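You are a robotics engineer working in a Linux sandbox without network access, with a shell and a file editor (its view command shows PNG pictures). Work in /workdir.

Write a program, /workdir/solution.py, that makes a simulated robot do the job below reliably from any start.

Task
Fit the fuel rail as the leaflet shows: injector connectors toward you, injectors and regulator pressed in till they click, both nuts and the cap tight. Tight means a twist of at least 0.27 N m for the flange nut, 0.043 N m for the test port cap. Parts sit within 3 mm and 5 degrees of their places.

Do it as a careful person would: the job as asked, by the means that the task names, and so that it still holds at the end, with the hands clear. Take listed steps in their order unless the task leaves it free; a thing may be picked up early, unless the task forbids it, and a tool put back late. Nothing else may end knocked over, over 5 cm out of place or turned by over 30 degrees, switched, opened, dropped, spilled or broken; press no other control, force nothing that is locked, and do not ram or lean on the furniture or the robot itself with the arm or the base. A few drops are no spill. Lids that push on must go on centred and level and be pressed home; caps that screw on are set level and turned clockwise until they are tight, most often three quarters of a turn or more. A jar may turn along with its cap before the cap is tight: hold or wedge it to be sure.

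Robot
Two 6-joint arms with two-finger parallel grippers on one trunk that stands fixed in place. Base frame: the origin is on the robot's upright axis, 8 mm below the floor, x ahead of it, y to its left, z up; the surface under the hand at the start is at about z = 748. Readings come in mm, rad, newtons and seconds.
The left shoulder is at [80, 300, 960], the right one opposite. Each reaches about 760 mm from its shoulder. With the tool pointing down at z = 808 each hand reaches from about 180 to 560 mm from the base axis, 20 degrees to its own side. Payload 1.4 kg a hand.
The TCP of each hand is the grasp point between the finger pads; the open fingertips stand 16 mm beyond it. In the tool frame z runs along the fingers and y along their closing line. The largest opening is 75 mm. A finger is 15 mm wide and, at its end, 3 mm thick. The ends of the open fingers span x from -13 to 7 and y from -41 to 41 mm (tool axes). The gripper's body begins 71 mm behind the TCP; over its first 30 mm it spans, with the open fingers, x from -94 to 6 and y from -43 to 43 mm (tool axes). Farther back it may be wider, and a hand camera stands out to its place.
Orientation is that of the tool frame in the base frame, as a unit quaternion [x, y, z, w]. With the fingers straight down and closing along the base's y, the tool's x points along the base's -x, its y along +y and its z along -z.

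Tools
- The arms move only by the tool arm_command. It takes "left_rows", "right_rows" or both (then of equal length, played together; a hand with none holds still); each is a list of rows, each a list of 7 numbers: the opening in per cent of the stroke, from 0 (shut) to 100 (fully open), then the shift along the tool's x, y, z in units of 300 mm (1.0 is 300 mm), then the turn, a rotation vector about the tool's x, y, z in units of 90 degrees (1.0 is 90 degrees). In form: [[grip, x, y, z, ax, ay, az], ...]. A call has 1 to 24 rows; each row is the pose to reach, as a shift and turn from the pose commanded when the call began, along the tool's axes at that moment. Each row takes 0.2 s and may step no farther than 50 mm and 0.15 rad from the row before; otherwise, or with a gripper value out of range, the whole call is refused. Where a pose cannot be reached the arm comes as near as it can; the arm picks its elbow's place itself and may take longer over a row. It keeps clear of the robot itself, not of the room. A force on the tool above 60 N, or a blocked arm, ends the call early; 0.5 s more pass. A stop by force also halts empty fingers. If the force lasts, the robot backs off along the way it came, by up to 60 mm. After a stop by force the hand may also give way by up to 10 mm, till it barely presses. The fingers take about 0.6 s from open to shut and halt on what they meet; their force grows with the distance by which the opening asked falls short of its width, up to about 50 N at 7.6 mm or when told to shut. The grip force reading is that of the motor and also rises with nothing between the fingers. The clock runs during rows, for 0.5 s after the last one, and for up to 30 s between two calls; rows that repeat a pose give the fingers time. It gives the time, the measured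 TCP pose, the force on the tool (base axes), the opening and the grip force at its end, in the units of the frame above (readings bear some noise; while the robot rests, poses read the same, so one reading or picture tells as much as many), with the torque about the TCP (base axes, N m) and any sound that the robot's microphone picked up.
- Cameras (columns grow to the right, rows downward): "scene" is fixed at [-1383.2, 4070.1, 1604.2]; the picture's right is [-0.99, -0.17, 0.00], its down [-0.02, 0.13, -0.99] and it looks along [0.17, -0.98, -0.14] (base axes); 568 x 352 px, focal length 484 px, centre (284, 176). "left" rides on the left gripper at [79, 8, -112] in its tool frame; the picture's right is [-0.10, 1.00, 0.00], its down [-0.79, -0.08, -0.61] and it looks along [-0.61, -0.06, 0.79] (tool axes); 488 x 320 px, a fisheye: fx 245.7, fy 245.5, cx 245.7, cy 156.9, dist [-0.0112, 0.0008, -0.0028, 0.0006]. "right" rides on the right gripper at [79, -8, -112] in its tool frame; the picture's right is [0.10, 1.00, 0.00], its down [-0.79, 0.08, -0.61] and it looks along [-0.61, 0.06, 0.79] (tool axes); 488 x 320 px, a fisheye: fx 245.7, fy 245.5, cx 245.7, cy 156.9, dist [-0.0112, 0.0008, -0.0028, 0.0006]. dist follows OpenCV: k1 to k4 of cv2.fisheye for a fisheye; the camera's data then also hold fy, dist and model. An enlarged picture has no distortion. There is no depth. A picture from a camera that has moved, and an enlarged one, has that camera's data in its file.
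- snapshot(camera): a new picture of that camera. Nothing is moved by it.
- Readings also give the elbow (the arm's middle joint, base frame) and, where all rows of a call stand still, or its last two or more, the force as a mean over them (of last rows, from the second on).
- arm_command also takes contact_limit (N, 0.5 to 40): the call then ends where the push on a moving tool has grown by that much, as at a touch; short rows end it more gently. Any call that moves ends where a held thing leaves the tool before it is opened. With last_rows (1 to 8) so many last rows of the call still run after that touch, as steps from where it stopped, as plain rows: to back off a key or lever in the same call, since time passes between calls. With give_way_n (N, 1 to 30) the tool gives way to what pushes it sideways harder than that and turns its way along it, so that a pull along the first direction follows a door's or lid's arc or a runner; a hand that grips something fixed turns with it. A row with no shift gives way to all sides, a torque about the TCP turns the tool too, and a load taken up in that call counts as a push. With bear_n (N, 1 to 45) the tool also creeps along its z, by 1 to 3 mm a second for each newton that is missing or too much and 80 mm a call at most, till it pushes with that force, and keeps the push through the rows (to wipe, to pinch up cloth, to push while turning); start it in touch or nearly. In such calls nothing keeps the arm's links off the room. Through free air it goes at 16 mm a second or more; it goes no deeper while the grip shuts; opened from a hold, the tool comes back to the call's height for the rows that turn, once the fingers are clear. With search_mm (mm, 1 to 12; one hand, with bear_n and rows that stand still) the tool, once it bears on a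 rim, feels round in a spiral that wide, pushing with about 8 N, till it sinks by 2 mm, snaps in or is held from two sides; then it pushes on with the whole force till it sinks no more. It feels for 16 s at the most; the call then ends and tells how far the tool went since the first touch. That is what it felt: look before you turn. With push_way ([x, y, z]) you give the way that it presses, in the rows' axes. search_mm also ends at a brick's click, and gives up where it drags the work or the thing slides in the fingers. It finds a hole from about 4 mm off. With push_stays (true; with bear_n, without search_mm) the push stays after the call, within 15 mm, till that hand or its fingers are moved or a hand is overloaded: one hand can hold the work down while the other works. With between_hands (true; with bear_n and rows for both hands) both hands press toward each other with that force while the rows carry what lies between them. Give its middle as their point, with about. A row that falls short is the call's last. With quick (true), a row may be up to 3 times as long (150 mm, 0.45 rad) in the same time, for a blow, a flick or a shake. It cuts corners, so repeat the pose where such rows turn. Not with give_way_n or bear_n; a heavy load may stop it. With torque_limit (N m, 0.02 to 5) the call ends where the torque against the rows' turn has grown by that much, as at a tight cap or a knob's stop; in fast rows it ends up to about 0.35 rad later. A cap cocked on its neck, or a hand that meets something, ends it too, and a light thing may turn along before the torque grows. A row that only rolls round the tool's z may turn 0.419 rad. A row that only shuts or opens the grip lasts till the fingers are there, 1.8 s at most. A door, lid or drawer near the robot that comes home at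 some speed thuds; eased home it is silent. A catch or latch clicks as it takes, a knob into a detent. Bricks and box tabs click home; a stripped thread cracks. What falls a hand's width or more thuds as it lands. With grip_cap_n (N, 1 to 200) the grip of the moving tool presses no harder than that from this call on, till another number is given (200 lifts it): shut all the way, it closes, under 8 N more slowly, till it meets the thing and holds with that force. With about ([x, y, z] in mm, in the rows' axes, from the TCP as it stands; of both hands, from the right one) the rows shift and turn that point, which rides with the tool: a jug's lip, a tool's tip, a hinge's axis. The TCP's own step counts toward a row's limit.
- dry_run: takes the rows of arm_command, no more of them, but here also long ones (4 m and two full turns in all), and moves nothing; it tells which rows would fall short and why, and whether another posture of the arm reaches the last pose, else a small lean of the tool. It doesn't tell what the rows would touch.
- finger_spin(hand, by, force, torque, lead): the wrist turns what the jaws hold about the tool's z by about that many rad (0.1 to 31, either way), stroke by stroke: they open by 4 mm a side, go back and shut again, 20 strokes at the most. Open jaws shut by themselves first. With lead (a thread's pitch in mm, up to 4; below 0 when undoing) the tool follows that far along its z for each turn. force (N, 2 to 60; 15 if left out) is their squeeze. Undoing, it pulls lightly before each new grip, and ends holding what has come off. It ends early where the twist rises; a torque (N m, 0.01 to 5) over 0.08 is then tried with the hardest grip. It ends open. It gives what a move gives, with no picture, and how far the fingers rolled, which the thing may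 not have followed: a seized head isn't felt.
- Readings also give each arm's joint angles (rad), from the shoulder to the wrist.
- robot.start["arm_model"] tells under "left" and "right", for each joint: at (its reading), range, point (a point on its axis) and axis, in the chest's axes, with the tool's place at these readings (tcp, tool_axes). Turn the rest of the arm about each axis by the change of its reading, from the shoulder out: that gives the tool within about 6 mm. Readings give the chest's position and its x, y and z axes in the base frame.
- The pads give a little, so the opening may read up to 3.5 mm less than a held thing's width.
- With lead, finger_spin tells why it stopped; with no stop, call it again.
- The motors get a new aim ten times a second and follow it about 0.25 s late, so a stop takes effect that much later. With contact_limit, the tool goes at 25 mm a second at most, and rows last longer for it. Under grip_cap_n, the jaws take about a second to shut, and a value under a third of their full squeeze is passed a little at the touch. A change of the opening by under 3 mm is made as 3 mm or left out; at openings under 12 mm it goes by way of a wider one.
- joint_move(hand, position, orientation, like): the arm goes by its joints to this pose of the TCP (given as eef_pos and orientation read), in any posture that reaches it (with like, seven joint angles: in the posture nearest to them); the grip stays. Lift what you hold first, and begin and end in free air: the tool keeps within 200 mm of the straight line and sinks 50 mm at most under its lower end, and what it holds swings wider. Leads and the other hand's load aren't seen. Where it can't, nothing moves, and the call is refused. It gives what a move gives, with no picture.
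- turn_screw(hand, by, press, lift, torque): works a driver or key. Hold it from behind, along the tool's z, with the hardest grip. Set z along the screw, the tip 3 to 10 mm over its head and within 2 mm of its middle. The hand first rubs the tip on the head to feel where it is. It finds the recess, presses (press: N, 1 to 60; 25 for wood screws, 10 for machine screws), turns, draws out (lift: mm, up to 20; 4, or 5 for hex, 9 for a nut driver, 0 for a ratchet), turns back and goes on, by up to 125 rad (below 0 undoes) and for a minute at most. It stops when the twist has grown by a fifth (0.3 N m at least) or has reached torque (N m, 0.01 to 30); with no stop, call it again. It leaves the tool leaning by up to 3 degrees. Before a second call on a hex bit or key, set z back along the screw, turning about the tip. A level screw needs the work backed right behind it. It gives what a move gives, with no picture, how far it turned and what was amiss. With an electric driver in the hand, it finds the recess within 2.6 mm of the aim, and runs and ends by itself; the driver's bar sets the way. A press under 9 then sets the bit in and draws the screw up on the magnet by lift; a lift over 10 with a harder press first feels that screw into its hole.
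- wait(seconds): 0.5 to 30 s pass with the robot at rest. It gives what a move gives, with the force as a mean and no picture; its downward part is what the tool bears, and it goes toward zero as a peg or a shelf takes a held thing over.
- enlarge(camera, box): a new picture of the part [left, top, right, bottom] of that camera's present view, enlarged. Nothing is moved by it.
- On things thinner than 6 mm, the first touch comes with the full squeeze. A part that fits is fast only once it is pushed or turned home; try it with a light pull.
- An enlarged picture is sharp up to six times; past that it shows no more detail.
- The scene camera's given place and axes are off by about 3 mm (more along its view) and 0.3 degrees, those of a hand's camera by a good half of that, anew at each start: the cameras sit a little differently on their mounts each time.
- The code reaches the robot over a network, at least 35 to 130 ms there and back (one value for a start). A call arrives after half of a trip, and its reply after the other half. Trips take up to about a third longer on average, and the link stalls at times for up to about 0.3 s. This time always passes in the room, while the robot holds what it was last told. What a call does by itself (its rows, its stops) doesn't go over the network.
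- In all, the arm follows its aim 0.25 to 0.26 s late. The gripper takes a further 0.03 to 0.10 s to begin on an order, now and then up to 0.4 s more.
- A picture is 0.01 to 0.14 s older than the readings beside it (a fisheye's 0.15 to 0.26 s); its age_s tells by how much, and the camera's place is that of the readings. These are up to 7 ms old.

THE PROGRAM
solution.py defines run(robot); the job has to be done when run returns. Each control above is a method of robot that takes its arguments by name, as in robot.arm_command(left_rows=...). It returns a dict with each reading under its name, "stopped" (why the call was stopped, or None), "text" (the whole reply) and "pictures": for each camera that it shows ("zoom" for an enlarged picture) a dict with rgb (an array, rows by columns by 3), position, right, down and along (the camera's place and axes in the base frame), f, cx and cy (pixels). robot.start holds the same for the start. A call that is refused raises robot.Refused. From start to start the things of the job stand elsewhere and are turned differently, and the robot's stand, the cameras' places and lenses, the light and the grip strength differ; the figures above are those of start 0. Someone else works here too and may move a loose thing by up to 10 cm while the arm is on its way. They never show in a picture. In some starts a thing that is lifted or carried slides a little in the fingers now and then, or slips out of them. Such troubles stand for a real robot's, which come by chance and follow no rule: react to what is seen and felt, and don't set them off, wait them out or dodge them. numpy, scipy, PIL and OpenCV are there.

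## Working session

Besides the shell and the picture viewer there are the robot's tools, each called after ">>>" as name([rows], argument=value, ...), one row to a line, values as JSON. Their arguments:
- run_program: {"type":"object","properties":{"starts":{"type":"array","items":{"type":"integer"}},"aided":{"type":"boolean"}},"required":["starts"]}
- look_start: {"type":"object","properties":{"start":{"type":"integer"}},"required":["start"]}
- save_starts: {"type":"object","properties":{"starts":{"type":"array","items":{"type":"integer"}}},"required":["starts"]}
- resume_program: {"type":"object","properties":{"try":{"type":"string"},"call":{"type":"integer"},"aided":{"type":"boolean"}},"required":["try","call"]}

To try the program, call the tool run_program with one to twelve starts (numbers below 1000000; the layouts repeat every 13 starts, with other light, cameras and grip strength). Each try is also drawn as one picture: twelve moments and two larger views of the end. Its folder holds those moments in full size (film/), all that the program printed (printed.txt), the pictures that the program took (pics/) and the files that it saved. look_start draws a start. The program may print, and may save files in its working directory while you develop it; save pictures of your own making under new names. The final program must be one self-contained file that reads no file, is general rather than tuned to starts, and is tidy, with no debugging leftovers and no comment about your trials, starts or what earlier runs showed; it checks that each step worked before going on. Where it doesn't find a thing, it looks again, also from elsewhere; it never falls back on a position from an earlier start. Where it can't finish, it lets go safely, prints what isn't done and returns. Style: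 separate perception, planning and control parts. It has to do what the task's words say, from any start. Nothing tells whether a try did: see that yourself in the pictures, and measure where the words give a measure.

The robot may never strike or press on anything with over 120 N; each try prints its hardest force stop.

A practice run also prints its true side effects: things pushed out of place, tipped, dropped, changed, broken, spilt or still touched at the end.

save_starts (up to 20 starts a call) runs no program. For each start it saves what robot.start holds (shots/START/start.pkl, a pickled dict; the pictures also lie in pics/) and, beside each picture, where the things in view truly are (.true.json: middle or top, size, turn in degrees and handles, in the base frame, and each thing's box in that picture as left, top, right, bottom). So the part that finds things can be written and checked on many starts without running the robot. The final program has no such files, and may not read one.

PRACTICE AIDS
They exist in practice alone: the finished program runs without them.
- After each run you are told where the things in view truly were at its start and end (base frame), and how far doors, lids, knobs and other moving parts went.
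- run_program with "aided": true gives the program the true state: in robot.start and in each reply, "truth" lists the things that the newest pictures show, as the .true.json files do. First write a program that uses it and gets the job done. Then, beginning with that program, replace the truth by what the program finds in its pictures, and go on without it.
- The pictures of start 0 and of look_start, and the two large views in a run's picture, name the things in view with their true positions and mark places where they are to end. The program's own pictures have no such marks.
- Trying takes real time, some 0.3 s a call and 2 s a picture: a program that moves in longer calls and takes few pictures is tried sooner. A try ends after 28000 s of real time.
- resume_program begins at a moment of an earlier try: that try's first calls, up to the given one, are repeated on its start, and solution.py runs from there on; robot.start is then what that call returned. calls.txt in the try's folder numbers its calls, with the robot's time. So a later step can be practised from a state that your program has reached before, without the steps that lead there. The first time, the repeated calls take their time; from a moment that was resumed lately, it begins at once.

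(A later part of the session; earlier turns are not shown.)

```bash
cd /workdir && cat src/k_handling.py
```

```text
SQUEEZE = {'seal': 200, 'injector': 200, 'spacer': 35, 'rail': 200, 'nut': 35, 'cap': 12, 'regulator': 200,
           'driver': 200}
CLICKING = ('injector', 'regulator')
SEAL_PINCH, MOST_SAG = 1.5, 66.0
LEADS, THREAD_LENGTHS = {'nut': 1.25, 'cap': 0.8}, {'nut': 8.8, 'cap': 2.4}
TWISTS = {'nut': 1.5 * 0.27, 'cap': 2 * 0.043}
CRANK_SQUEEZES = {'nut': (8, 200), 'cap': (14, 20)}    # to run down and to tighten


class Load:
    """A part in a hand: its pose in the tool frame, its width there, and whether it cannot swivel."""

    def __init__(self, part, frame, width, firm):
        self.part, self.frame, self.width, self.firm = part, frame, width, firm
        self.setbacks, self.snapped = 0, False

    @property
    def middle(self):
        return self.part.at(self.frame).middle


class Observer(Station):
    """Measures things in close pictures."""

    @staticmethod
    def outline(thing):
        """Points that frame a thing for an enlarged picture."""
        balls = thing.balls()
        return (balls[:, None, :3] + balls[:, None, 3:] * np.vstack([np.eye(3), -np.eye(3)])).reshape(-1, 3)

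    def see(self, thing, pictures, focus, doubt):
        """The pose of a thing, held or not, in close pictures; None if it doesn't show there."""
        guess, others = thing, self.world.solids(thing)
        for arm in self.arms.values():
            if arm.load and arm.load.part is thing:
                guess, others = arm.held, others + [arm.hand]
            elif arm.load:
                others = self.world.solids(thing, arm.load.part) + [arm.hand, arm.held]
        fit = measure(guess, pictures, focus, doubt, others)
        if fit.match < 0.66:
            wider = measure(guess, pictures, focus, 9 * doubt, others, restarts=20)
            dbg('   wider %.2f %.2f' % (fit.match, wider.match))  #dev
            fit = wider if wider.match > fit.match + 0.1 else fit
        dbg('   see', 'held' if guess is not thing else '', thing.kind, 'm %.2f n %d' % (fit.match, fit.count), carry(fit.thing.frame @ inverse(guess.frame), focus) - focus, difference(fit.thing.frame, guess.frame)[3:] / DEG)  #dev
        for picture in pictures: note('measure', picture=picture, thing=guess, fit=fit.thing, others=others, focus=focus, doubt=doubt, match=fit.match, held=guess is not thing)  #dev
        least = 0.35 if thing.kind == 'seal' and guess is not thing else 0.52
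        return fit.thing.frame if likeness(fit, pictures, others) > least and fit.count > 20 else None

    def register(self, arm, thing, pictures, focus, doubt, most=np.inf):
        """Corrects where the arm and its pictures are believed to be, from a known thing in them.

        Returns the pose of the thing as it is seen to be turned about the focus.
        """
        frame = self.see(thing, pictures, focus, doubt)
        shift = None if frame is None else focus - carry(frame @ inverse(thing.frame), focus)
        if shift is None or length(shift) > most:
            raise Setback(f'the {thing.kind} is not where it was')
        arm.model.local = arm.model.local + shift
        for picture in pictures:
            picture.repose(thing.frame @ inverse(frame) @ picture.camera)
        return shifted(frame, shift)

    def anchor(self, arm, part, spot):
        """With the arm registered to a loose part: corrects the places of both by the big things near a spot."""
        def shift_both(shift):
            part.frame, arm.model.local = shifted(part.frame, shift), arm.model.local + shift

        if length(arm.model.local) > 7:
            shift_both(-arm.model.local)
        near = [thing for thing in self.world.solids(part) if thing.size.max() > 200 and thing.distance(spot[None])[0] < 45
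                and thing.place[2] + thing.size[2] > part.middle[2] - 1]
        for thing in near:
            frame = self.see(thing, [arm.look(spot[None], 100)], spot, spread(3, 0.3))
            shift = ORIGIN if frame is None else carry(frame @ inverse(thing.frame), spot) - spot
            if thing is near[0]:
                shift_both(-shift)
            else:
                thing.frame = shifted(thing.frame, shift * [1, 1, 0])
        shift_both(self.world.rested(part).place - part.place)

    def check_load(self, arm, pictures, shift, turn_deg, spin_deg):
        """Finds how the part sits in the hand."""
        part = arm.load.part
        doubt = spread((shift, 0.25, shift), (turn_deg / 3, turn_deg, turn_deg / 3), axes_of(arm.tool))
        doubt += spread(0, (0, 0, spin_deg * (part.kind in ('injector', 'nut'))), axes_of(arm.held.frame))
        if part.kind == 'seal' and len(pictures) == 1:
            doubt = spread((shift, shift, 0.1), 0.5, axes_of(pictures[0].camera))
        frame = self.see(part, pictures, carry(arm.tool, PAD_MIDDLE), doubt)
        if frame is None and arm.width > 5 and part.kind not in LONG:
            fit, merit = pose_part(part.kind, arm.held.middle, pictures, part.scale, self.world.solids(part))
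            dbg('   in hand anew %.2f' % merit)  #dev
            frame = fit.thing.frame if merit > 0.6 else None
        if frame is None and part.kind != 'seal':
            raise Setback(f'the {part.kind} is not in the hand as it was taken')
        if frame is None or part.at(frame).distance(carry(arm.tool, [FRONT_CORNER, BACK_CORNER, PAD_DEEP])).min() > 3.5:
            raise LostGrip(f'the {part.kind} is no longer between the fingers')
        arm.load.frame = inverse(arm.tool) @ frame

    def range_load(self, arm, pictures):
        """Corrects the arm along its own line of sight by where its load shows in pictures from aside."""
        held = arm.held
        doubt = spread((0.4, 0.4, 3), 0.4, swing(Z, unit(held.middle - place_of(arm.camera))))
        fit = measure(held, pictures, held.middle, doubt, self.world.solids(arm.load.part) + [arm.hand], restarts=6)
        dbg('   ranged m %.2f n %d' % (fit.match, fit.count), fit.thing.middle - held.middle)  #dev
        if fit.match > 0.5 and fit.count > 20:
            arm.model.local = arm.model.local + fit.thing.middle - held.middle

    def review(self, arm, part, host, doubt):
        """Measures, against its host, how a part sits that the arm has just let go of."""
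        pictures = [arm.look(np.vstack([self.outline(part), part.place + ring_points(18, [-18, 0], 6)]), 5)]
        wide = [arm.look(part.place[None], 85)] if part.kind == 'nut' else []
        self.register(arm, host, pictures + wide, part.place, spread(0.8, 0.25))
        frame = self.see(part, pictures, part.place, doubt)
        if frame is None:
            raise Setback(f'the {part.kind} is not where it was put')
        part.frame = frame

    def view_part(self, part, earlier=()):
        top = self.outline(part)[:, 2].max() + 2
        return self.view(part.middle * [1, 1, 0] + ring_points(0.2 * part.size.max(), [top], 6), (220, 280, 340), earlier)

    def register_host(self, arm, berth):
        self.register(arm, berth.host, [arm.look(berth.mouth[None], 85)], berth.mouth, spread(2.5, 0.3))

    def find_anew(self, part, *spots):
        """Looks for a part at the spots, then round about; it is struck off if it isn't found."""
        self.world.things.remove(part)
        found = next(filter(None, (self.inspect(part.kind, spot) for spot in spots)), None) or self.seek(part.kind, part.middle)
        if found:
            part.frame = found.frame
            self.world.things.append(part)

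    def relocate(self, part):
        """Makes sure that a part is where it is believed to be, or else finds out where it has got to."""
        try:
            arm = self.view_part(part)
            part.frame = self.register(arm, part, [arm.look(self.outline(part), 20)], part.middle, spread(4, 4))
            self.anchor(arm, part, part.middle)
        except Setback:
            self.find_anew(part, *[part.middle] * (part.kind not in LONG))

    def mouths(self, arm, berth):
        """The points at which the load will meet its host."""
        if arm.load.part.kind == 'rail':
            return self.world.manifold.point([(STUD_X, y, STUD_TOP) for y in STUD_Y])
        return berth.mouth[None]

    def post_viewers(self, arm, berth):
        """The arms whose cameras see the load over its berth; the free one is brought to look from aside."""
        mouths, viewers = self.mouths(arm, berth), []
        for viewer in (arm, self.other(arm)):
            try:
                if viewer is not arm:
                    points = np.vstack([mouth + ring_points(15, (1, 9), 5) for mouth in mouths])
                    self.view(points, (230, 300, 380, 470), [arm.camera], 0.4 * len(mouths), [viewer])
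                self.register(viewer, berth.host, [viewer.look(mouths, 85)], berth.mouth, spread(2.5, 0.3))
                viewers.append(viewer)
            except Setback as setback:
                dbg('  no view', viewer.side, setback)  #dev
                continue
        return viewers

    def sight(self, arm, berth, viewers, spin_deg=2):
        """Finds where the load is against the mouth of its berth."""
        mouths, seen = self.mouths(arm, berth), []
        scenes = [np.vstack([self.outline(arm.held), berth.mouth + ring_points(20, [-20, 0], 6)])]
        scenes += [mouth + ring_points(30, [-45, 5], 6) for mouth in mouths if len(mouths) > 1]
        for viewer in viewers:
            pictures = [viewer.look(scene, 4) for scene in scenes[:1 if viewer is arm else None]]
            with suppress(Setback):
                self.register(viewer, berth.host, pictures, berth.mouth, spread(0.6, 0.2), 3.5)
                seen += pictures
        if not seen:
            raise Setback(f'the place of the {arm.load.part.kind} is not to be seen')
        squeezed = arm.load.part.kind == 'seal' and len(seen) == 2
        self.check_load(arm, seen[:1] if squeezed else seen, 1.5, 3, spin_deg)
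        if squeezed:
            self.range_load(arm, seen[1:])
        dbg('  sight', arm.held.place - berth.mouth, truly(arm.robot, arm.load.part.kind, arm.held.middle))  #dev


class Handler(Observer):
    """Takes parts up and sets them down, guided by the hands' cameras."""

    def __init__(self, robot):
        super().__init__(robot)
        self.clicked, self.slips, self.setbacks = set(), Counter(), Counter()

    def go_to(self, arm, tool, opening=FULL_OPENING):
        q, margin = arm.model.solve(shifted(tool, arm.model.local))
        if margin < 0.02:
            raise Setback(f'the {arm.side} arm cannot reach there')
        self.go(arm, q, opening)

    @staticmethod
    def home_in(arm, goal, point=ORIGIN, tolerance=1.2):
        for _ in range(3):
            arm.glide(goal, point=point)
            if length(arm.shortfall(point)) < tolerance:
                break

    def plan(self, part, goals, arm=None):
        """The first hop of the best way for a part, which the arm may be holding, to one of the berths."""
        held = arm and (arm.side, inverse(arm.load.frame), arm.load.width, arm.load.firm)
        cost, hops = plan_hops(self.world, self.calibration.models, part, goals, held)
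        dbg(' plan', part.kind, '%.2f' % cost, desc(part, hops))  #dev
        if not hops:
            raise NoGrip(f'there is no way to bring the {part.kind} to its place')
        return hops[0]

    def has_room(self, arm, part, hop):
        tool = part.frame @ hop.take_grip
        q, margins = arm.model.solve(np.stack([tool, opened(tool, (hop.take_opening - hop.width) / 2)]))
        balls = arm_balls(arm.model, q, hand_balls([hop.width, hop.take_opening]))
        dbg('  room %.1f' % self.world.clearance(balls, self.world.without(part), 9).min(), margins.min(), arm.model.local)  #dev
        return margins.min() > 0.02 and self.world.clearance(balls, self.world.without(part), 3).min() > -0.8

    def grasp(self, part, hop):
        """Shuts a hand on the part and returns its arm; None if the part turns out to lie so that there's no room."""
        arm, grip, width, opening = self.arms[hop.side], hop.take_grip, hop.width, hop.take_opening

        def goal(back):
            return opened(part.frame @ grip, (opening - width) / 2) @ pose(-back * Z)

        upright = axis_of(part.frame)[2] > 0.99 and part.kind not in ('injector', 'driver')
        turn = (0.3, 0.3, 6 if part.kind == 'nut' else 1) if upright else (2, 2, 3)
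        self.go_to(arm, part.frame @ grip @ pose(-BACK_OFF * Z), opening)
        for back, slack in ((16, 4), (0, 1)):
            pinch = carry(part.frame @ grip, PAD_MIDDLE)
            part.frame = self.register(arm, part, [arm.look(self.outline(part), 2 + 2 * slack)], pinch, spread(slack, turn))
            if back:
                self.anchor(arm, part, pinch)
                if not self.has_room(arm, part, hop):
                    return None
            self.home_in(arm, goal(back), tolerance=1.3 + back)
        if length(arm.shortfall()) > 4.5:
            raise Setback(f'the fingers meet something beside the {part.kind}')
        dbg('  at grip', arm.shortfall(), arm.force)  #dev
        arm.relax()
        rows = arm.line(arm.tool @ inverse(goal(0)) @ part.frame @ grip, 3)
        shut = width - SEAL_PINCH - 0.6 * min(self.slips[part], 4) if part.kind == 'seal' else 0
        arm.play(np.vstack([rows, rows[-1], rows[-1]]), np.r_[np.linspace(opening, width + 2, len(rows) + 1)[1:-1], [shut] * 3],
                 free=False, grip_cap_n=SQUEEZE[part.kind])
        if arm.width > width:
            arm.grip(shut)
        dbg('  gripped', arm.width, round(width, 1), arm.shortfall(), arm.force)  #dev
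        askew = length(difference(grip, hop.held_grip)[3:])
        if not -5 < arm.width - width < 3 + 2 * (part.kind == 'nut') + 20 * askew:
            raise Setback(f'the {part.kind} is not between the fingers')
        miss = inverse(arm.tool) @ part.frame @ grip
        arm.load = Load(part, pose(-miss[1, 3] * Y) @ miss @ inverse(hop.held_grip), width, hop.firm)
        return arm

    def twist(self, arm, berth):
        """Turns the load where it stands to its pose in the berth; False if the hand has no room for that."""
        viewers = self.post_viewers(arm, berth)
        for _ in range(4):
            self.sight(arm, berth, viewers, 6)
            goal = self.aim(arm, pose(arm.held.place, axes_of(berth.frame)))
            if length(difference(goal, arm.tool)[3:]) < 1.2 * DEG:
                break
            arm.relax()
            try:
                rows = arm.line(goal, 25, place_of(arm.load.frame))
            except Setback:
                return False
            if Router(self.world, arm.model, self.bystanders(arm), hand_balls(arm.width)).gaps(rows).min() < 1:
                return False
            arm.play(settling(rows), free=False)
            dbg('  twisted', len(rows), difference(arm.held.frame, berth.frame) * U6)  #dev
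        return True

    def lift(self, arm, hop, goals):
        """Lifts the load; returns the hop, or another one if the part has shifted in the fingers."""
        arm.glide(shifted(arm.tool, 24 * Z), pace=5)
        self.check_load(arm, [arm.look(self.outline(arm.held))], 1.5, 3, 5)
        strayed = difference(inverse(arm.load.frame), hop.held_grip)
        if length(strayed[:3]) > 4 or length(strayed[3:]) > 8 * DEG:
            return self.plan(arm.load.part, goals, arm)
        return hop

    def deliver(self, part, *goals):
        """Moves a part, by as many hops as it takes, until it is held in the mouth of one of the berths."""
        for _ in range(10):
            arm = self.holder()
            hop = self.plan(part, goals, arm)
            if arm:
                self.set_down(arm, hop)
            elif not (arm := self.grasp(part, hop)):
                continue
            elif part in self.clicked or not (part.kind in CLICKING and hop.berth.holds(part) and self.twist(arm, hop.berth)):
                hop = self.lift(arm, hop, goals)
                self.clicked.discard(part)
                self.set_down(arm, hop)
            if hop.berth in goals:
                return arm, hop
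            self.leave(arm, hop)
        raise Setback(f'the {part.kind} cannot be taken as its place needs it')

    def leave(self, arm, hop):
        """Lowers the load into the hop's berth and lets go of it."""
        part, berth = arm.load.part, hop.berth
        self.lower(arm, berth, -1.5)
        if berth.host and arm.shortfall()[2] < -6:
            self.wiggle(arm)
        self.let_go(arm, hop.put_opening)
        if berth.host:
            part.frame = pose(place_of(berth.frame), axes_of(part.frame))
            self.review(arm, part, berth.host, spread((0.5, 0.5, 3), (2, 2, 8)))
        else:
            part.frame = self.world.rested(part).frame

    @staticmethod
    def aim(arm, goal, like=None):
        """The tool pose that has the load at the goal; a round part is turned about as in the like pose."""
        if arm.load.part.kind in ROUND:
            held = axes_of((arm.intended_tool if like is None else like) @ arm.load.frame)
            goal = pose(place_of(goal), swing(held[:, 2], axis_of(goal)) @ held)
        return goal @ inverse(arm.load.frame)

    def set_down(self, arm, hop):
        berth = hop.berth
        self.go_to(arm, shifted(self.aim(arm, berth.frame, berth.frame @ hop.put_grip), (berth.depth + HOVER) * Z))
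        if berth.host:
            self.enter(arm, berth)
        else:
            arm.glide(self.aim(arm, shifted(berth.frame, 5 * Z)))

    def enter(self, arm, berth):
        """Brings the load, from above, some way into the mouth of a berth."""
        def move(height, pace):
            arm.glide(self.aim(arm, shifted(berth.frame, (berth.depth + height) * Z + aside)), None, pace,
                      place_of(arm.load.frame), height > 0)
            dbg('  at', height, arm.held.place - berth.mouth, difference(arm.tool, self.aim(arm, berth.frame))[3:] / DEG, arm.force)  #dev
            return (berth.mouth - arm.held.place)[2]

        def astray():
            tips = carry(inverse(arm.tool), self.mouths(arm, berth))
            miss = carry(arm.tool, tips) - carry(self.aim(arm, berth.frame), tips)
            return length(miss[:, :2]).max() > 1.5 or axis_of(arm.held.frame)[2] < np.cos(1.5 * DEG)

        inside, aside = 0 if arm.load.part.kind in THREADED else min(7.0, berth.depth + 1), ORIGIN
        viewers = self.post_viewers(arm, berth)
        move(6, 8)
        for aside in np.vstack([ORIGIN, ORIGIN, ORIGIN, ring_points(1.3, [0], 4)]):
            self.sight(arm, berth, viewers)
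            if astray():
                move(4, 5)
            if move(-3.5, 3) > min(1.5, inside - 3) and (inside < 5 or move(-inside, 3) > inside - 3.5):
                return
            arm.glide(shifted(arm.tool, 5 * Z), pace=4)
        raise Setback(f'the {arm.load.part.kind} does not go in')

    @staticmethod
    def lower(arm, berth, height):
        """Goes down until the load is at that height over its pose in the berth; False if it sticks well above.

        The soft wrist turns friction from below into a push aside, which jams; so a force straight down leads the way.
        """
        tip, goal = place_of(arm.load.frame), shifted(arm.tool, (place_of(berth.frame) - arm.held.place + height)[2] * Z)
        for force in (2, 4, 6) if berth.host else (0,):
            arm.relax()
            rows = settling(arm.line(goal, 4))
            to_go = np.abs(arm.model.tool(rows)[:, 2, 3] - goal[2, 3])
            leads = np.minimum(force, to_go / arm.kinematics.sag(arm.q))
            arm.play(rows, None, np.outer(leads, arm.preload(arm.q, np.r_[-Z, ORIGIN], tip)), free=False)
            dbg('  lowered', arm.held.place - place_of(berth.frame), arm.force)  #dev
            if arm.shortfall(tip)[2] > height - 5:
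                return True
        arm.relax()
        return False

    @staticmethod
    def bear_down(arm, point, forces, rock=False):
        """Pushes down by a point of the tool, harder and harder and at last rocking, unless its load snaps in."""
        forces = np.unique(np.minimum(forces, MOST_SAG / arm.kinematics.sag(arm.q)))
        for push in [[-force * Z] for force in forces] + [ring_points(aside, [-forces[-1]], 12) for aside in (3, 7)] * rock:
            if not (arm.load and arm.load.snapped):
                arm.push(push, point)
                dbg('  press %.0f' % -push[0][2], difference(arm.tool @ pose(point), arm.intended_tool @ pose(point)) * U6, arm.force, arm.width)  #dev
                arm.follow(0.5 * rock)
        arm.push([ORIGIN], point)

    @staticmethod
    def wiggle(arm):
        """Pushes the load lightly down and toward all sides, so that it finds the middle of its hole."""
        arm.push([*ring_points(2.5, [-1.5, -3], 8), -6 * Z, -6 * Z, ORIGIN], place_of(arm.load.frame))

    def tamp(self, part, spot, opening, forces, bias=ORIGIN):
        """Presses on a spot of a part with the fingertips, biased square to their closing line; returns the arm."""
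        options = [(*press_stance(self.world, arm.model, arm.q, spot, opening, self.world.without(part)), arm)
                   for arm in self.arms.values()]
        cost, tool, tip, arm = min(options, key=lambda option: option[0])
        if not np.isfinite(cost):
            raise Setback(f'no hand can press on the {part.kind}')
        dbg(' tamp', arm.side, cost, tip, arm.kinematics.sag(arm.model.solve(tool)[0]))  #dev
        tool = shifted(tool, bias - dot(bias, axis_of(tool, 1)) * axis_of(tool, 1))
        self.go_to(arm, shifted(tool, 8 * Z) @ pose(-18 * Z), opening)
        self.register(arm, self.world.manifold, [arm.look(spot[None], 85)], spot, spread(2.5, 0.3))
        self.home_in(arm, shifted(tool, 7 * Z), tip, 2)
        with suppress(Setback):
            self.register(arm, self.world.manifold, [arm.look(spot[None], margin) for margin in (30, 85)], spot, spread(1, 0.25), 4)
        arm.glide(tool, pace=3, free=False)
        self.bear_down(arm, tip, forces)
        arm.glide(shifted(tool, 6 * Z) @ pose(-25 * Z))
        return arm

    def let_go(self, arm, opening):
        self.park(self.other(arm))
        arm.load.part.frame = arm.held.frame
        gap, arm.load = (opening - arm.load.width) / 2, None
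        arm.relax()
        rows = np.vstack([arm.intended, arm.line(opened(arm.tool, gap), 2)])
        arm.play(settling(rows), np.r_[np.linspace(arm.width + 4, opening, len(rows)), opening], free=False)
        self.retreat(arm)

    def put_aside(self, arm):
        """Lays the load on a free spot, however it sits in the hand."""
        opening = arm.load.width + 12
        tool = unloading_stance(self.world, arm.model, arm.load.part, arm.load.frame, opening)
        if tool is None:
            raise Setback(f'there is no place to lay the {arm.load.part.kind} down')
        self.go_to(arm, shifted(tool, HOVER * Z))
        arm.glide(tool, pace=3, free=False)
        self.let_go(arm, opening)

    def shove(self, driver, berth, part, start):
        """Takes the driver from its berth, unless it is in hand, and pushes a part farther from its start."""
        arm = self.holder()
        if not arm:
            if not (arm := self.grasp(driver, self.plan(driver, [berth]))):
                return
            arm.glide(shifted(arm.tool, (berth.depth + HOVER) * Z), pace=5)
        self.check_load(arm, [arm.look(self.outline(arm.held))], 1.5, 2, 0)
        push = plan_shove(self.world, self.calibration.models, arm.side, driver, arm.load.frame, part, part.middle - start)
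        if not push:
            raise Setback(f'the {part.kind} cannot be pushed')
        dbg(' shove', self.world.manifold.local(part.middle), push.shift, '%.1f' % push.merit, push.outcome, truly(arm.robot, 'driver', arm.held.middle))  #dev
        self.go_to(arm, self.aim(arm, push.stops[0]))
        with suppress(Setback):
            self.register(arm, self.world.manifold, [arm.look(push.floor[None], 130)], push.floor, spread(2.5, 0.3), 9)
        for stop in push.stops[[1, 3, 4]]:
            arm.glide(self.aim(arm, stop), pace=6, point=place_of(arm.load.frame))
            dbg('  nose', self.world.manifold.local(arm.held.place), arm.shortfall(place_of(arm.load.frame)), arm.force)  #dev
        part.frame = shifted(part.frame, 0.8 * push.outcome)
        self.find_anew(part)
        if part in self.world.things:
            self.relocate(part)

    @staticmethod
    def retreat(arm):
        """Draws an open hand back along its fingers, as far as the arm can."""
        for back in (BACK_OFF, 25, 12):
            with suppress(Setback):
                return arm.glide(arm.tool @ pose(-back * Z))


class Fastener(Handler):
    """Screws parts on with the fingers, stroke by stroke, with the hand swinging round the thread."""

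    def swing(self, arm, crank, part, start, end, pace=45.0):
        """Turns the part clockwise; returns the twist (N m) that the arm feels about the thread at the end."""
        rows = arm.rows(crank.tools(part.place, np.linspace(start, end, 17), LEADS[part.kind] * part.scale), pace)
        with suppress(LostGrip):
            arm.play(settling(rows), free=False)
        return arm.torque[2] + np.cross(place_of(arm.tool) - part.place, arm.force)[2] / 1000

    def start_thread(self, part, seat):
        """Sets a part level on its thread and gives it a first turn."""
        arm, hop = self.deliver(part, seat)
        self.park(self.other(arm))
        part.frame = frame = shifted(seat.frame, THREAD_LENGTHS[part.kind] * part.scale * Z)
        crank = Crank(self.world, arm.model, part, seat, shifted(self.aim(arm, frame), -part.place))
        arm.glide(crank.tools(part.place), pace=3, free=False)
        self.swing(arm, crank, part, 0, crank.span, 30)
        self.let_go(arm, hop.put_opening)
        part.frame = frame

    def tighten(self, arm, crank, part, idle):
        """One stroke in short steps; True once the twist is well over what is asked for."""
        angle, twists, enough = 0.0, [0.0, 0.0], TWISTS[part.kind]
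        while angle < crank.span and min(twists[-2:]) < enough and arm.width > 5:
            step = min(np.interp(twists[-1], (0.1, 0.4), (20, 4)) * DEG, crank.span - angle)
            twists.append(self.swing(arm, crank, part, angle, angle + step, 25) - idle)
            angle += step
        dbg('  twists', np.array(twists[2:]), 'idle %.2f' % idle, arm.width)  #dev
        return min(twists[-2:]) >= enough

    def swing_back(self, arm, crank, part, seat):
        """Opens and returns for the next stroke; the part's height is measured or, where it is hidden, reckoned."""
        arm.relax()
        turned = -difference(arm.tool, crank.tools(part.place))[5]
        rows = arm.rows(crank.tools(part.place, np.linspace(turned, 0, 17)), 48)
        arm.play(np.vstack([arm.intended, arm.intended, rows, rows[-1]]), crank.opening)
        sunk = min(turned / (2 * np.pi) * LEADS[part.kind] * part.scale, (part.place - place_of(seat.frame))[2])
        part.frame = shifted(part.frame, -sunk * Z)
        with suppress(Setback):
            self.review(arm, part, seat.host, spread((0.05, 0.05, 0.8), (0.1, 0.1, 30)))

    def run_down(self, arm, crank, part, seat):
        """Makes strokes until the part is felt to be tight, or the pads have long slipped on a cap that is down."""
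        lead = LEADS[part.kind] * part.scale
        per_turn = int(np.ceil(2 * np.pi / crank.span - 0.01))
        heights, idles, stalls = [], [0.1], 0
        for _ in range(12 * per_turn):
            heights.append((part.place - place_of(seat.frame))[2])
            stalls = (stalls + 1) * (len(heights) > per_turn and heights[-1 - per_turn] - heights[-1] < 0.3 * lead)
            if stalls > per_turn and part.kind == 'cap' and heights[-1] < 1.5:
                return
            if stalls > per_turn and heights[-1] > 1.5:
                break
            firm = stalls > 0 or part.kind == 'nut' and heights[-1] < 1.3
            self.home_in(arm, crank.tools(part.place), np.array(PAD_TIP))
            arm.shut(CRANK_SQUEEZES[part.kind][int(firm)], crank.opening - 10)
            if not firm:
                idles.append(self.swing(arm, crank, part, 0, crank.span))
            elif self.tighten(arm, crank, part, np.percentile(idles, 40)):
                return
            dbg('  stroke h %.2f T %.2f' % (heights[-1], idles[-1]), arm.width, arm.shortfall(), truly(arm.robot, part.kind, part.at(seat.frame).middle))  #dev
            self.swing_back(arm, crank, part, seat)
        raise Setback(f'the {part.kind} does not run down its thread')

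    def screw_on(self, part, seat):
        if not seat.holds(part):
            self.start_thread(part, seat)
        crank, arm = max(((Crank(self.world, arm.model, part, seat), arm) for arm in self.arms.values()),
                         key=lambda option: option[0].merit)
        dbg(' crank', arm.side, crank.span / DEG, angle_between(axis_of(crank.grip), -Z) / DEG)  #dev
        if not crank.span:
            raise Setback(f'no hand can turn the {part.kind}')
        self.go_to(arm, crank.tools(part.place) @ pose(-BACK_OFF / 2 * Z), crank.opening)
        self.register_host(arm, seat)
        part.frame = pose(np.r_[seat.mouth[:2], part.place[2]])
        with suppress(Setback):
            self.review(arm, part, seat.host, spread((0.3, 0.3, 1.5), (0.1, 0.1, 30)))
        self.run_down(arm, crank, part, seat)
        arm.relax()
        arm.play([arm.intended] * 3, crank.opening)
        self.retreat(arm)
        return arm
```

```bash
cd /workdir && cat src/l_job.py
```

```text
DEPTHS = {'seal': BOSS_TOP - SEAL_FLOOR, 'injector': NOZZLE, 'spacer': STUD_TOP - POST_TOP,
          'rail': STUD_TOP - RAIL_SEAT - TAB_LOW, 'nut': STUD_TOP - RAIL_SEAT - TAB_TOP,
          'cap': PORT_TOP - PORT_FOOT, 'regulator': SPIGOT}
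PUSHES = (14, 20, 27, 35, 44)
SHIFT_LIMIT, TURN_LIMIT = 3.0, 5 * DEG
MOST_ATTEMPTS, MOST_SHOVES = 10, 12


class Job(Fastener):
    """The steps of the leaflet."""

    def __init__(self, robot):
        super().__init__(robot)
        self.fitted = []

    def seats(self, kind):
        """The seats of that kind, the one farthest from the arms first."""
        manifold = self.world.manifold
        host = self.world.of_kind('rail')[0] if kind in ('cap', 'regulator') else manifold
        seats = [Berth(pose(place, axes_of(manifold.frame)), 0.0, host, DEPTHS[kind] * manifold.scale)
                 for place in manifold.point(SEATS[kind])]
        return sorted(seats, key=lambda seat: -min(length(seat.mouth - arm.kinematics.base) for arm in self.arms.values()))

    def free_seats(self, kind):
        return [seat for seat in self.seats(kind) if not any(part.kind == kind and seat.holds(part) for part in self.fitted)]

    def in_seat(self, part):
        return any(length((part.place - place)[:2]) < 12 and part.place[2] > place[2] - 6
                   for place in self.world.manifold.point(SEATS[part.kind]))

    def taking_cost(self, part, world):
        return Relay(world, self.calibration.models, part, []).taking_cost()

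    def fit_seal(self, part, seat):
        forces = PUSHES[1:4]
        if not seat.holds(part) or axis_of(part.frame)[2] < np.cos(16 * DEG):
            arm, hop = self.deliver(part, Berth(shifted(seat.frame, 2 * Z), 0.0, seat.host, seat.depth - 2))
            self.wiggle(arm)
            self.let_go(arm, hop.put_opening)
            self.review(arm, part, seat.host, spread(1, 4))
            dbg('  released', part.place - place_of(seat.frame), axis_of(part.frame)[:2] / DEG, truly(arm.robot, 'seal', part.middle))  #dev
            if length((part.place - seat.mouth)[:2]) > 3 or axis_of(part.frame)[2] < np.cos(16 * DEG):
                return arm
            forces = [22]
        top = np.r_[(part.place + seat.mouth)[:2] / 2, place_of(seat.frame)[2] + SEAL_HEIGHT * part.scale]
        return self.tamp(part, top, 15 * part.scale, forces, np.clip(-25 * axis_of(part.frame) * [1, 1, 0], -3, 3))

    def fit_injector(self, part, seat):
        arm, hop = self.deliver(part, seat)
        if hop.firm and not self.press(arm, seat, PUSHES):
            raise Setback(f'the {part.kind} has not clicked')
        self.clicked.update([part] if hop.firm else [])
        self.let_go(arm, hop.put_opening)
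        return arm

    def fit_spacer(self, part, seat):
        arm, hop = self.deliver(part, seat)
        self.lower(arm, seat, 2)
        self.let_go(arm, hop.put_opening)
        return arm

    def fit_rail(self, part, seat):
        if seat.holds(part):
            high_end = np.sign(axis_of(part.frame, 1)[2]) * PITCH
            return self.tamp(part, part.point((0, high_end, BAR_TOP)), 0, PUSHES[2:])
        arm, hop = self.deliver(part, seat)
        self.press(arm, seat, PUSHES[:4])
        self.let_go(arm, hop.put_opening)
        return arm

    def misfit(self, arm, part, seat):
        """How far the arm sees a part off its seat, as shares of the limits on shift and turn."""
        part.frame = seat.frame
        self.review(arm, part, seat.host, spread(1, {'rail': (0.4, 1, 0.2), 'nut': (1, 1, 30)}.get(part.kind, 4)))
        miss = difference(part.frame, seat.frame)
        turn = angle_between(axis_of(part.frame), Z) if part.kind in ROUND else length(miss[3:])
        shift = length(miss[:3]) + (part.kind == 'rail') * PITCH * abs(axis_of(part.frame, 1)[2])
        dbg('RESULT', '%.1f mm %.1f deg' % (shift, turn / DEG), truly(arm.robot, part.kind, part.at(seat.frame).middle, self.world))  #dev
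        return np.array([shift / SHIFT_LIMIT, turn / TURN_LIMIT])

    def judge(self, arm, part, seat, strictness):
        """Counts a part as fitted if it is seen within that share of the limits; in doubt, it looks from elsewhere."""
        allowed, shares = np.array([1, max(strictness, 0.75 * (part in self.clicked))]), []
        with suppress(Setback):
            shares.append(self.misfit(arm, part, seat))
        if not shares or part in self.clicked and (shares[0] > allowed).any():
            arm = self.view_part(part, [arm.camera])
            self.register_host(arm, seat)
            shares.append(self.misfit(arm, part, seat))
        if (np.mean(shares, axis=0) < allowed).all() and (part in self.clicked or part.kind not in CLICKING):
            part.frame = seat.frame
            self.fitted.append(part)

    def fit(self, part, seat, strictness):
        step = {'seal': self.fit_seal, 'injector': self.fit_injector, 'spacer': self.fit_spacer, 'rail': self.fit_rail,
                'nut': self.screw_on, 'cap': self.screw_on, 'regulator': self.fit_injector}[part.kind]
        self.judge(step(part, seat), part, seat, strictness)

    def free_hand(self, arm):
        """Opens a hand that holds nothing any more and takes it clear."""
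        if arm.load:
            part = arm.load.part
            fall = self.world.ground(arm.held.middle[None])[0] - arm.held.middle + part.size.min() / 2 * Z
            part.frame, arm.load = shifted(arm.held.frame, fall * (fall[2] < -part.size.max() / 2)), None
        elif self.router(arm, arm.width).gaps(arm.q) > 10:
            return
        arm.relax()
        arm.play([arm.intended] * 3, min(arm.width + 12, FULL_OPENING), free=False)
        self.retreat(arm)

    def recover(self, part, setback):
        """Lifts a part that is still held; else frees the hands, looks for the part and gets it within reach."""
        arm, lost = self.holder(), isinstance(setback, LostGrip)
        self.slips[part] += lost
        self.setbacks[part] += 1
        if arm and arm.width > arm.load.width - 6 and not (lost and part.kind == 'seal'):
            arm.load.setbacks += 1
            with suppress(Setback):
                arm.glide(shifted(arm.tool, 22 * Z))
            if part.kind in LONG or arm.load.setbacks < 3 and not isinstance(setback, NoGrip):
                return
            self.put_aside(arm)
        for arm in self.arms.values():
            self.free_hand(arm)
        self.relocate(part)
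        stuck = isinstance(setback, NoGrip) or self.setbacks[part] > 2
        if stuck and part.kind not in LONG and not self.in_seat(part) and self.taking_cost(part, self.world) > 2.5:
            self.rake(part)

    def attempt(self, part, step, *arguments):
        """Tells whether a step with a part ran without a setback."""
        try:
            step(part, *arguments)
            return True
        except Setback as setback:
            dbg('SETBACK', setback)  #dev
            with suppress(Setback):
                self.recover(part, setback)
            return False

    def bring(self, part, *berths):
        self.leave(*self.deliver(part, *berths))

    def rake(self, part):
        """Pushes a part that is hard to take out into the open with the nut driver, and puts that back."""
        world, start = self.world, part.middle
        for stand, driver in zip(world.of_kind('stand'), world.of_kind('driver')):
            berth = Berth(load_of(stand)[0].frame, 0.0, stand, DRIVER_DEPTH * stand.scale)
            outcomes = Counter()
            while (outcomes[True] < MOST_SHOVES and outcomes[False] < 4 and {part, driver} <= set(world.things)
                   and self.taking_cost(part, world) > 1.3 + 0.1 * outcomes[True]):
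                outcomes[self.attempt(driver, self.shove, berth, part, start)] += 1
            for _ in range(5):
                if self.holder() or driver in world.things and not berth.holds(driver):
                    self.attempt(driver, self.bring, berth)

    def loose(self, *kinds):
        """The part of these kinds that a hand still holds, or else those that aren't fitted."""
        arm = self.holder()
        if arm and arm.load.part.kind in kinds:
            return [arm.load.part]
        if arm:
            self.put_aside(arm)
        return [part for part in self.world.of_kind(*kinds) if part not in self.fitted]

    def fit_all(self, kind):
        """Fills the seats of one kind; False if several attempts in a row fail."""
        failures = Counter()
        while self.free_seats(kind) and sum(failures.values()) < MOST_ATTEMPTS:
            if not self.loose(kind):
                self.world.things += filter(None, [self.seek(kind)])
            seats, parts = self.free_seats(kind), self.loose(kind)
            if not parts:
                return False
            part, seat = min(((part, seat) for part in parts for seat in seats), key=lambda pair: (
                not pair[1].holds(pair[0]), failures[pair[0]] // 2, seats.index(pair[1]), -pair[0].place[0]))
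            self.attempt(part, self.fit, seat, 0.55 if failures[part] < 3 else 1.0)
            failures = Counter() if part in self.fitted else failures + Counter([part])
        return not self.free_seats(kind)

    def hemmed_in(self, part):
        """Whether a part will be hard to take by the time that its turn has come."""
        world = self.world.with_fitted(('injector',) if part.kind == 'injector' else ('injector', 'rail'))
        return self.taking_cost(part, world) > 2

    def fetch(self, part):
        """Brings a part out into the open."""
        seat = self.seats(part.kind)[0]
        self.bring(part, *(berth for berth in stations(self.world, part, seat) if berth.host is not self.world.manifold))

    def lay_out(self):
        """Fetches the parts that lie too close to the manifold while there is still room to do so."""
        tries = Counter()
        for _ in range(12):
            parts = [part for part in self.loose(*CLICKING) if self.holder() or tries[part] < 5
                     and self.world.manifold.distance(part.middle[None], 90)[0] < 89 and self.hemmed_in(part)]
            if not parts:
                break
            part = min(parts, key=lambda part: (tries[part], -abs(self.world.manifold.local(part.middle)[1])))
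            dbg('FETCH', part.kind, self.world.manifold.local(part.middle))  #dev
            self.attempt(part, self.fetch)
            tries[part] += 1

    def look_round(self):
        for arm in self.arms.values():
            arm.travel([self.parking(arm)])
        for arm in self.arms.values():
            self.calibrate(arm)
        self.survey()

    def wind_up(self):
        """Puts back what a hand still holds, and takes both hands clear."""
        for arm in self.arms.values():
            if arm.load:
                berth = Berth(arm.load.part.frame)
                with suppress(Setback):
                    self.set_down(arm, self.plan(arm.load.part, [berth], arm))
                with suppress(Setback):
                    self.lower(arm, berth, 0)
                    self.let_go(arm, arm.width + 12)
        for arm in self.arms.values():
            with suppress(Setback):
                self.park(arm)

    def undone(self):
        counts = {kind: len(seats) - sum(part.kind == kind for part in self.fitted) for kind, seats in SEATS.items()}
        return [f'{count} {kind}' for kind, count in counts.items() if count]


def run(robot):
    job = Job(robot)
    try:
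        job.look_round()
        job.lay_out()
        all(job.fit_all(kind) for kind in SEATS)
    except Setback as setback:
        print('Stopped:', setback)
    job.wind_up()
    print('Not fitted: ' + ', '.join(job.undone()) if job.undone() else 'The fuel rail is fitted.')
```

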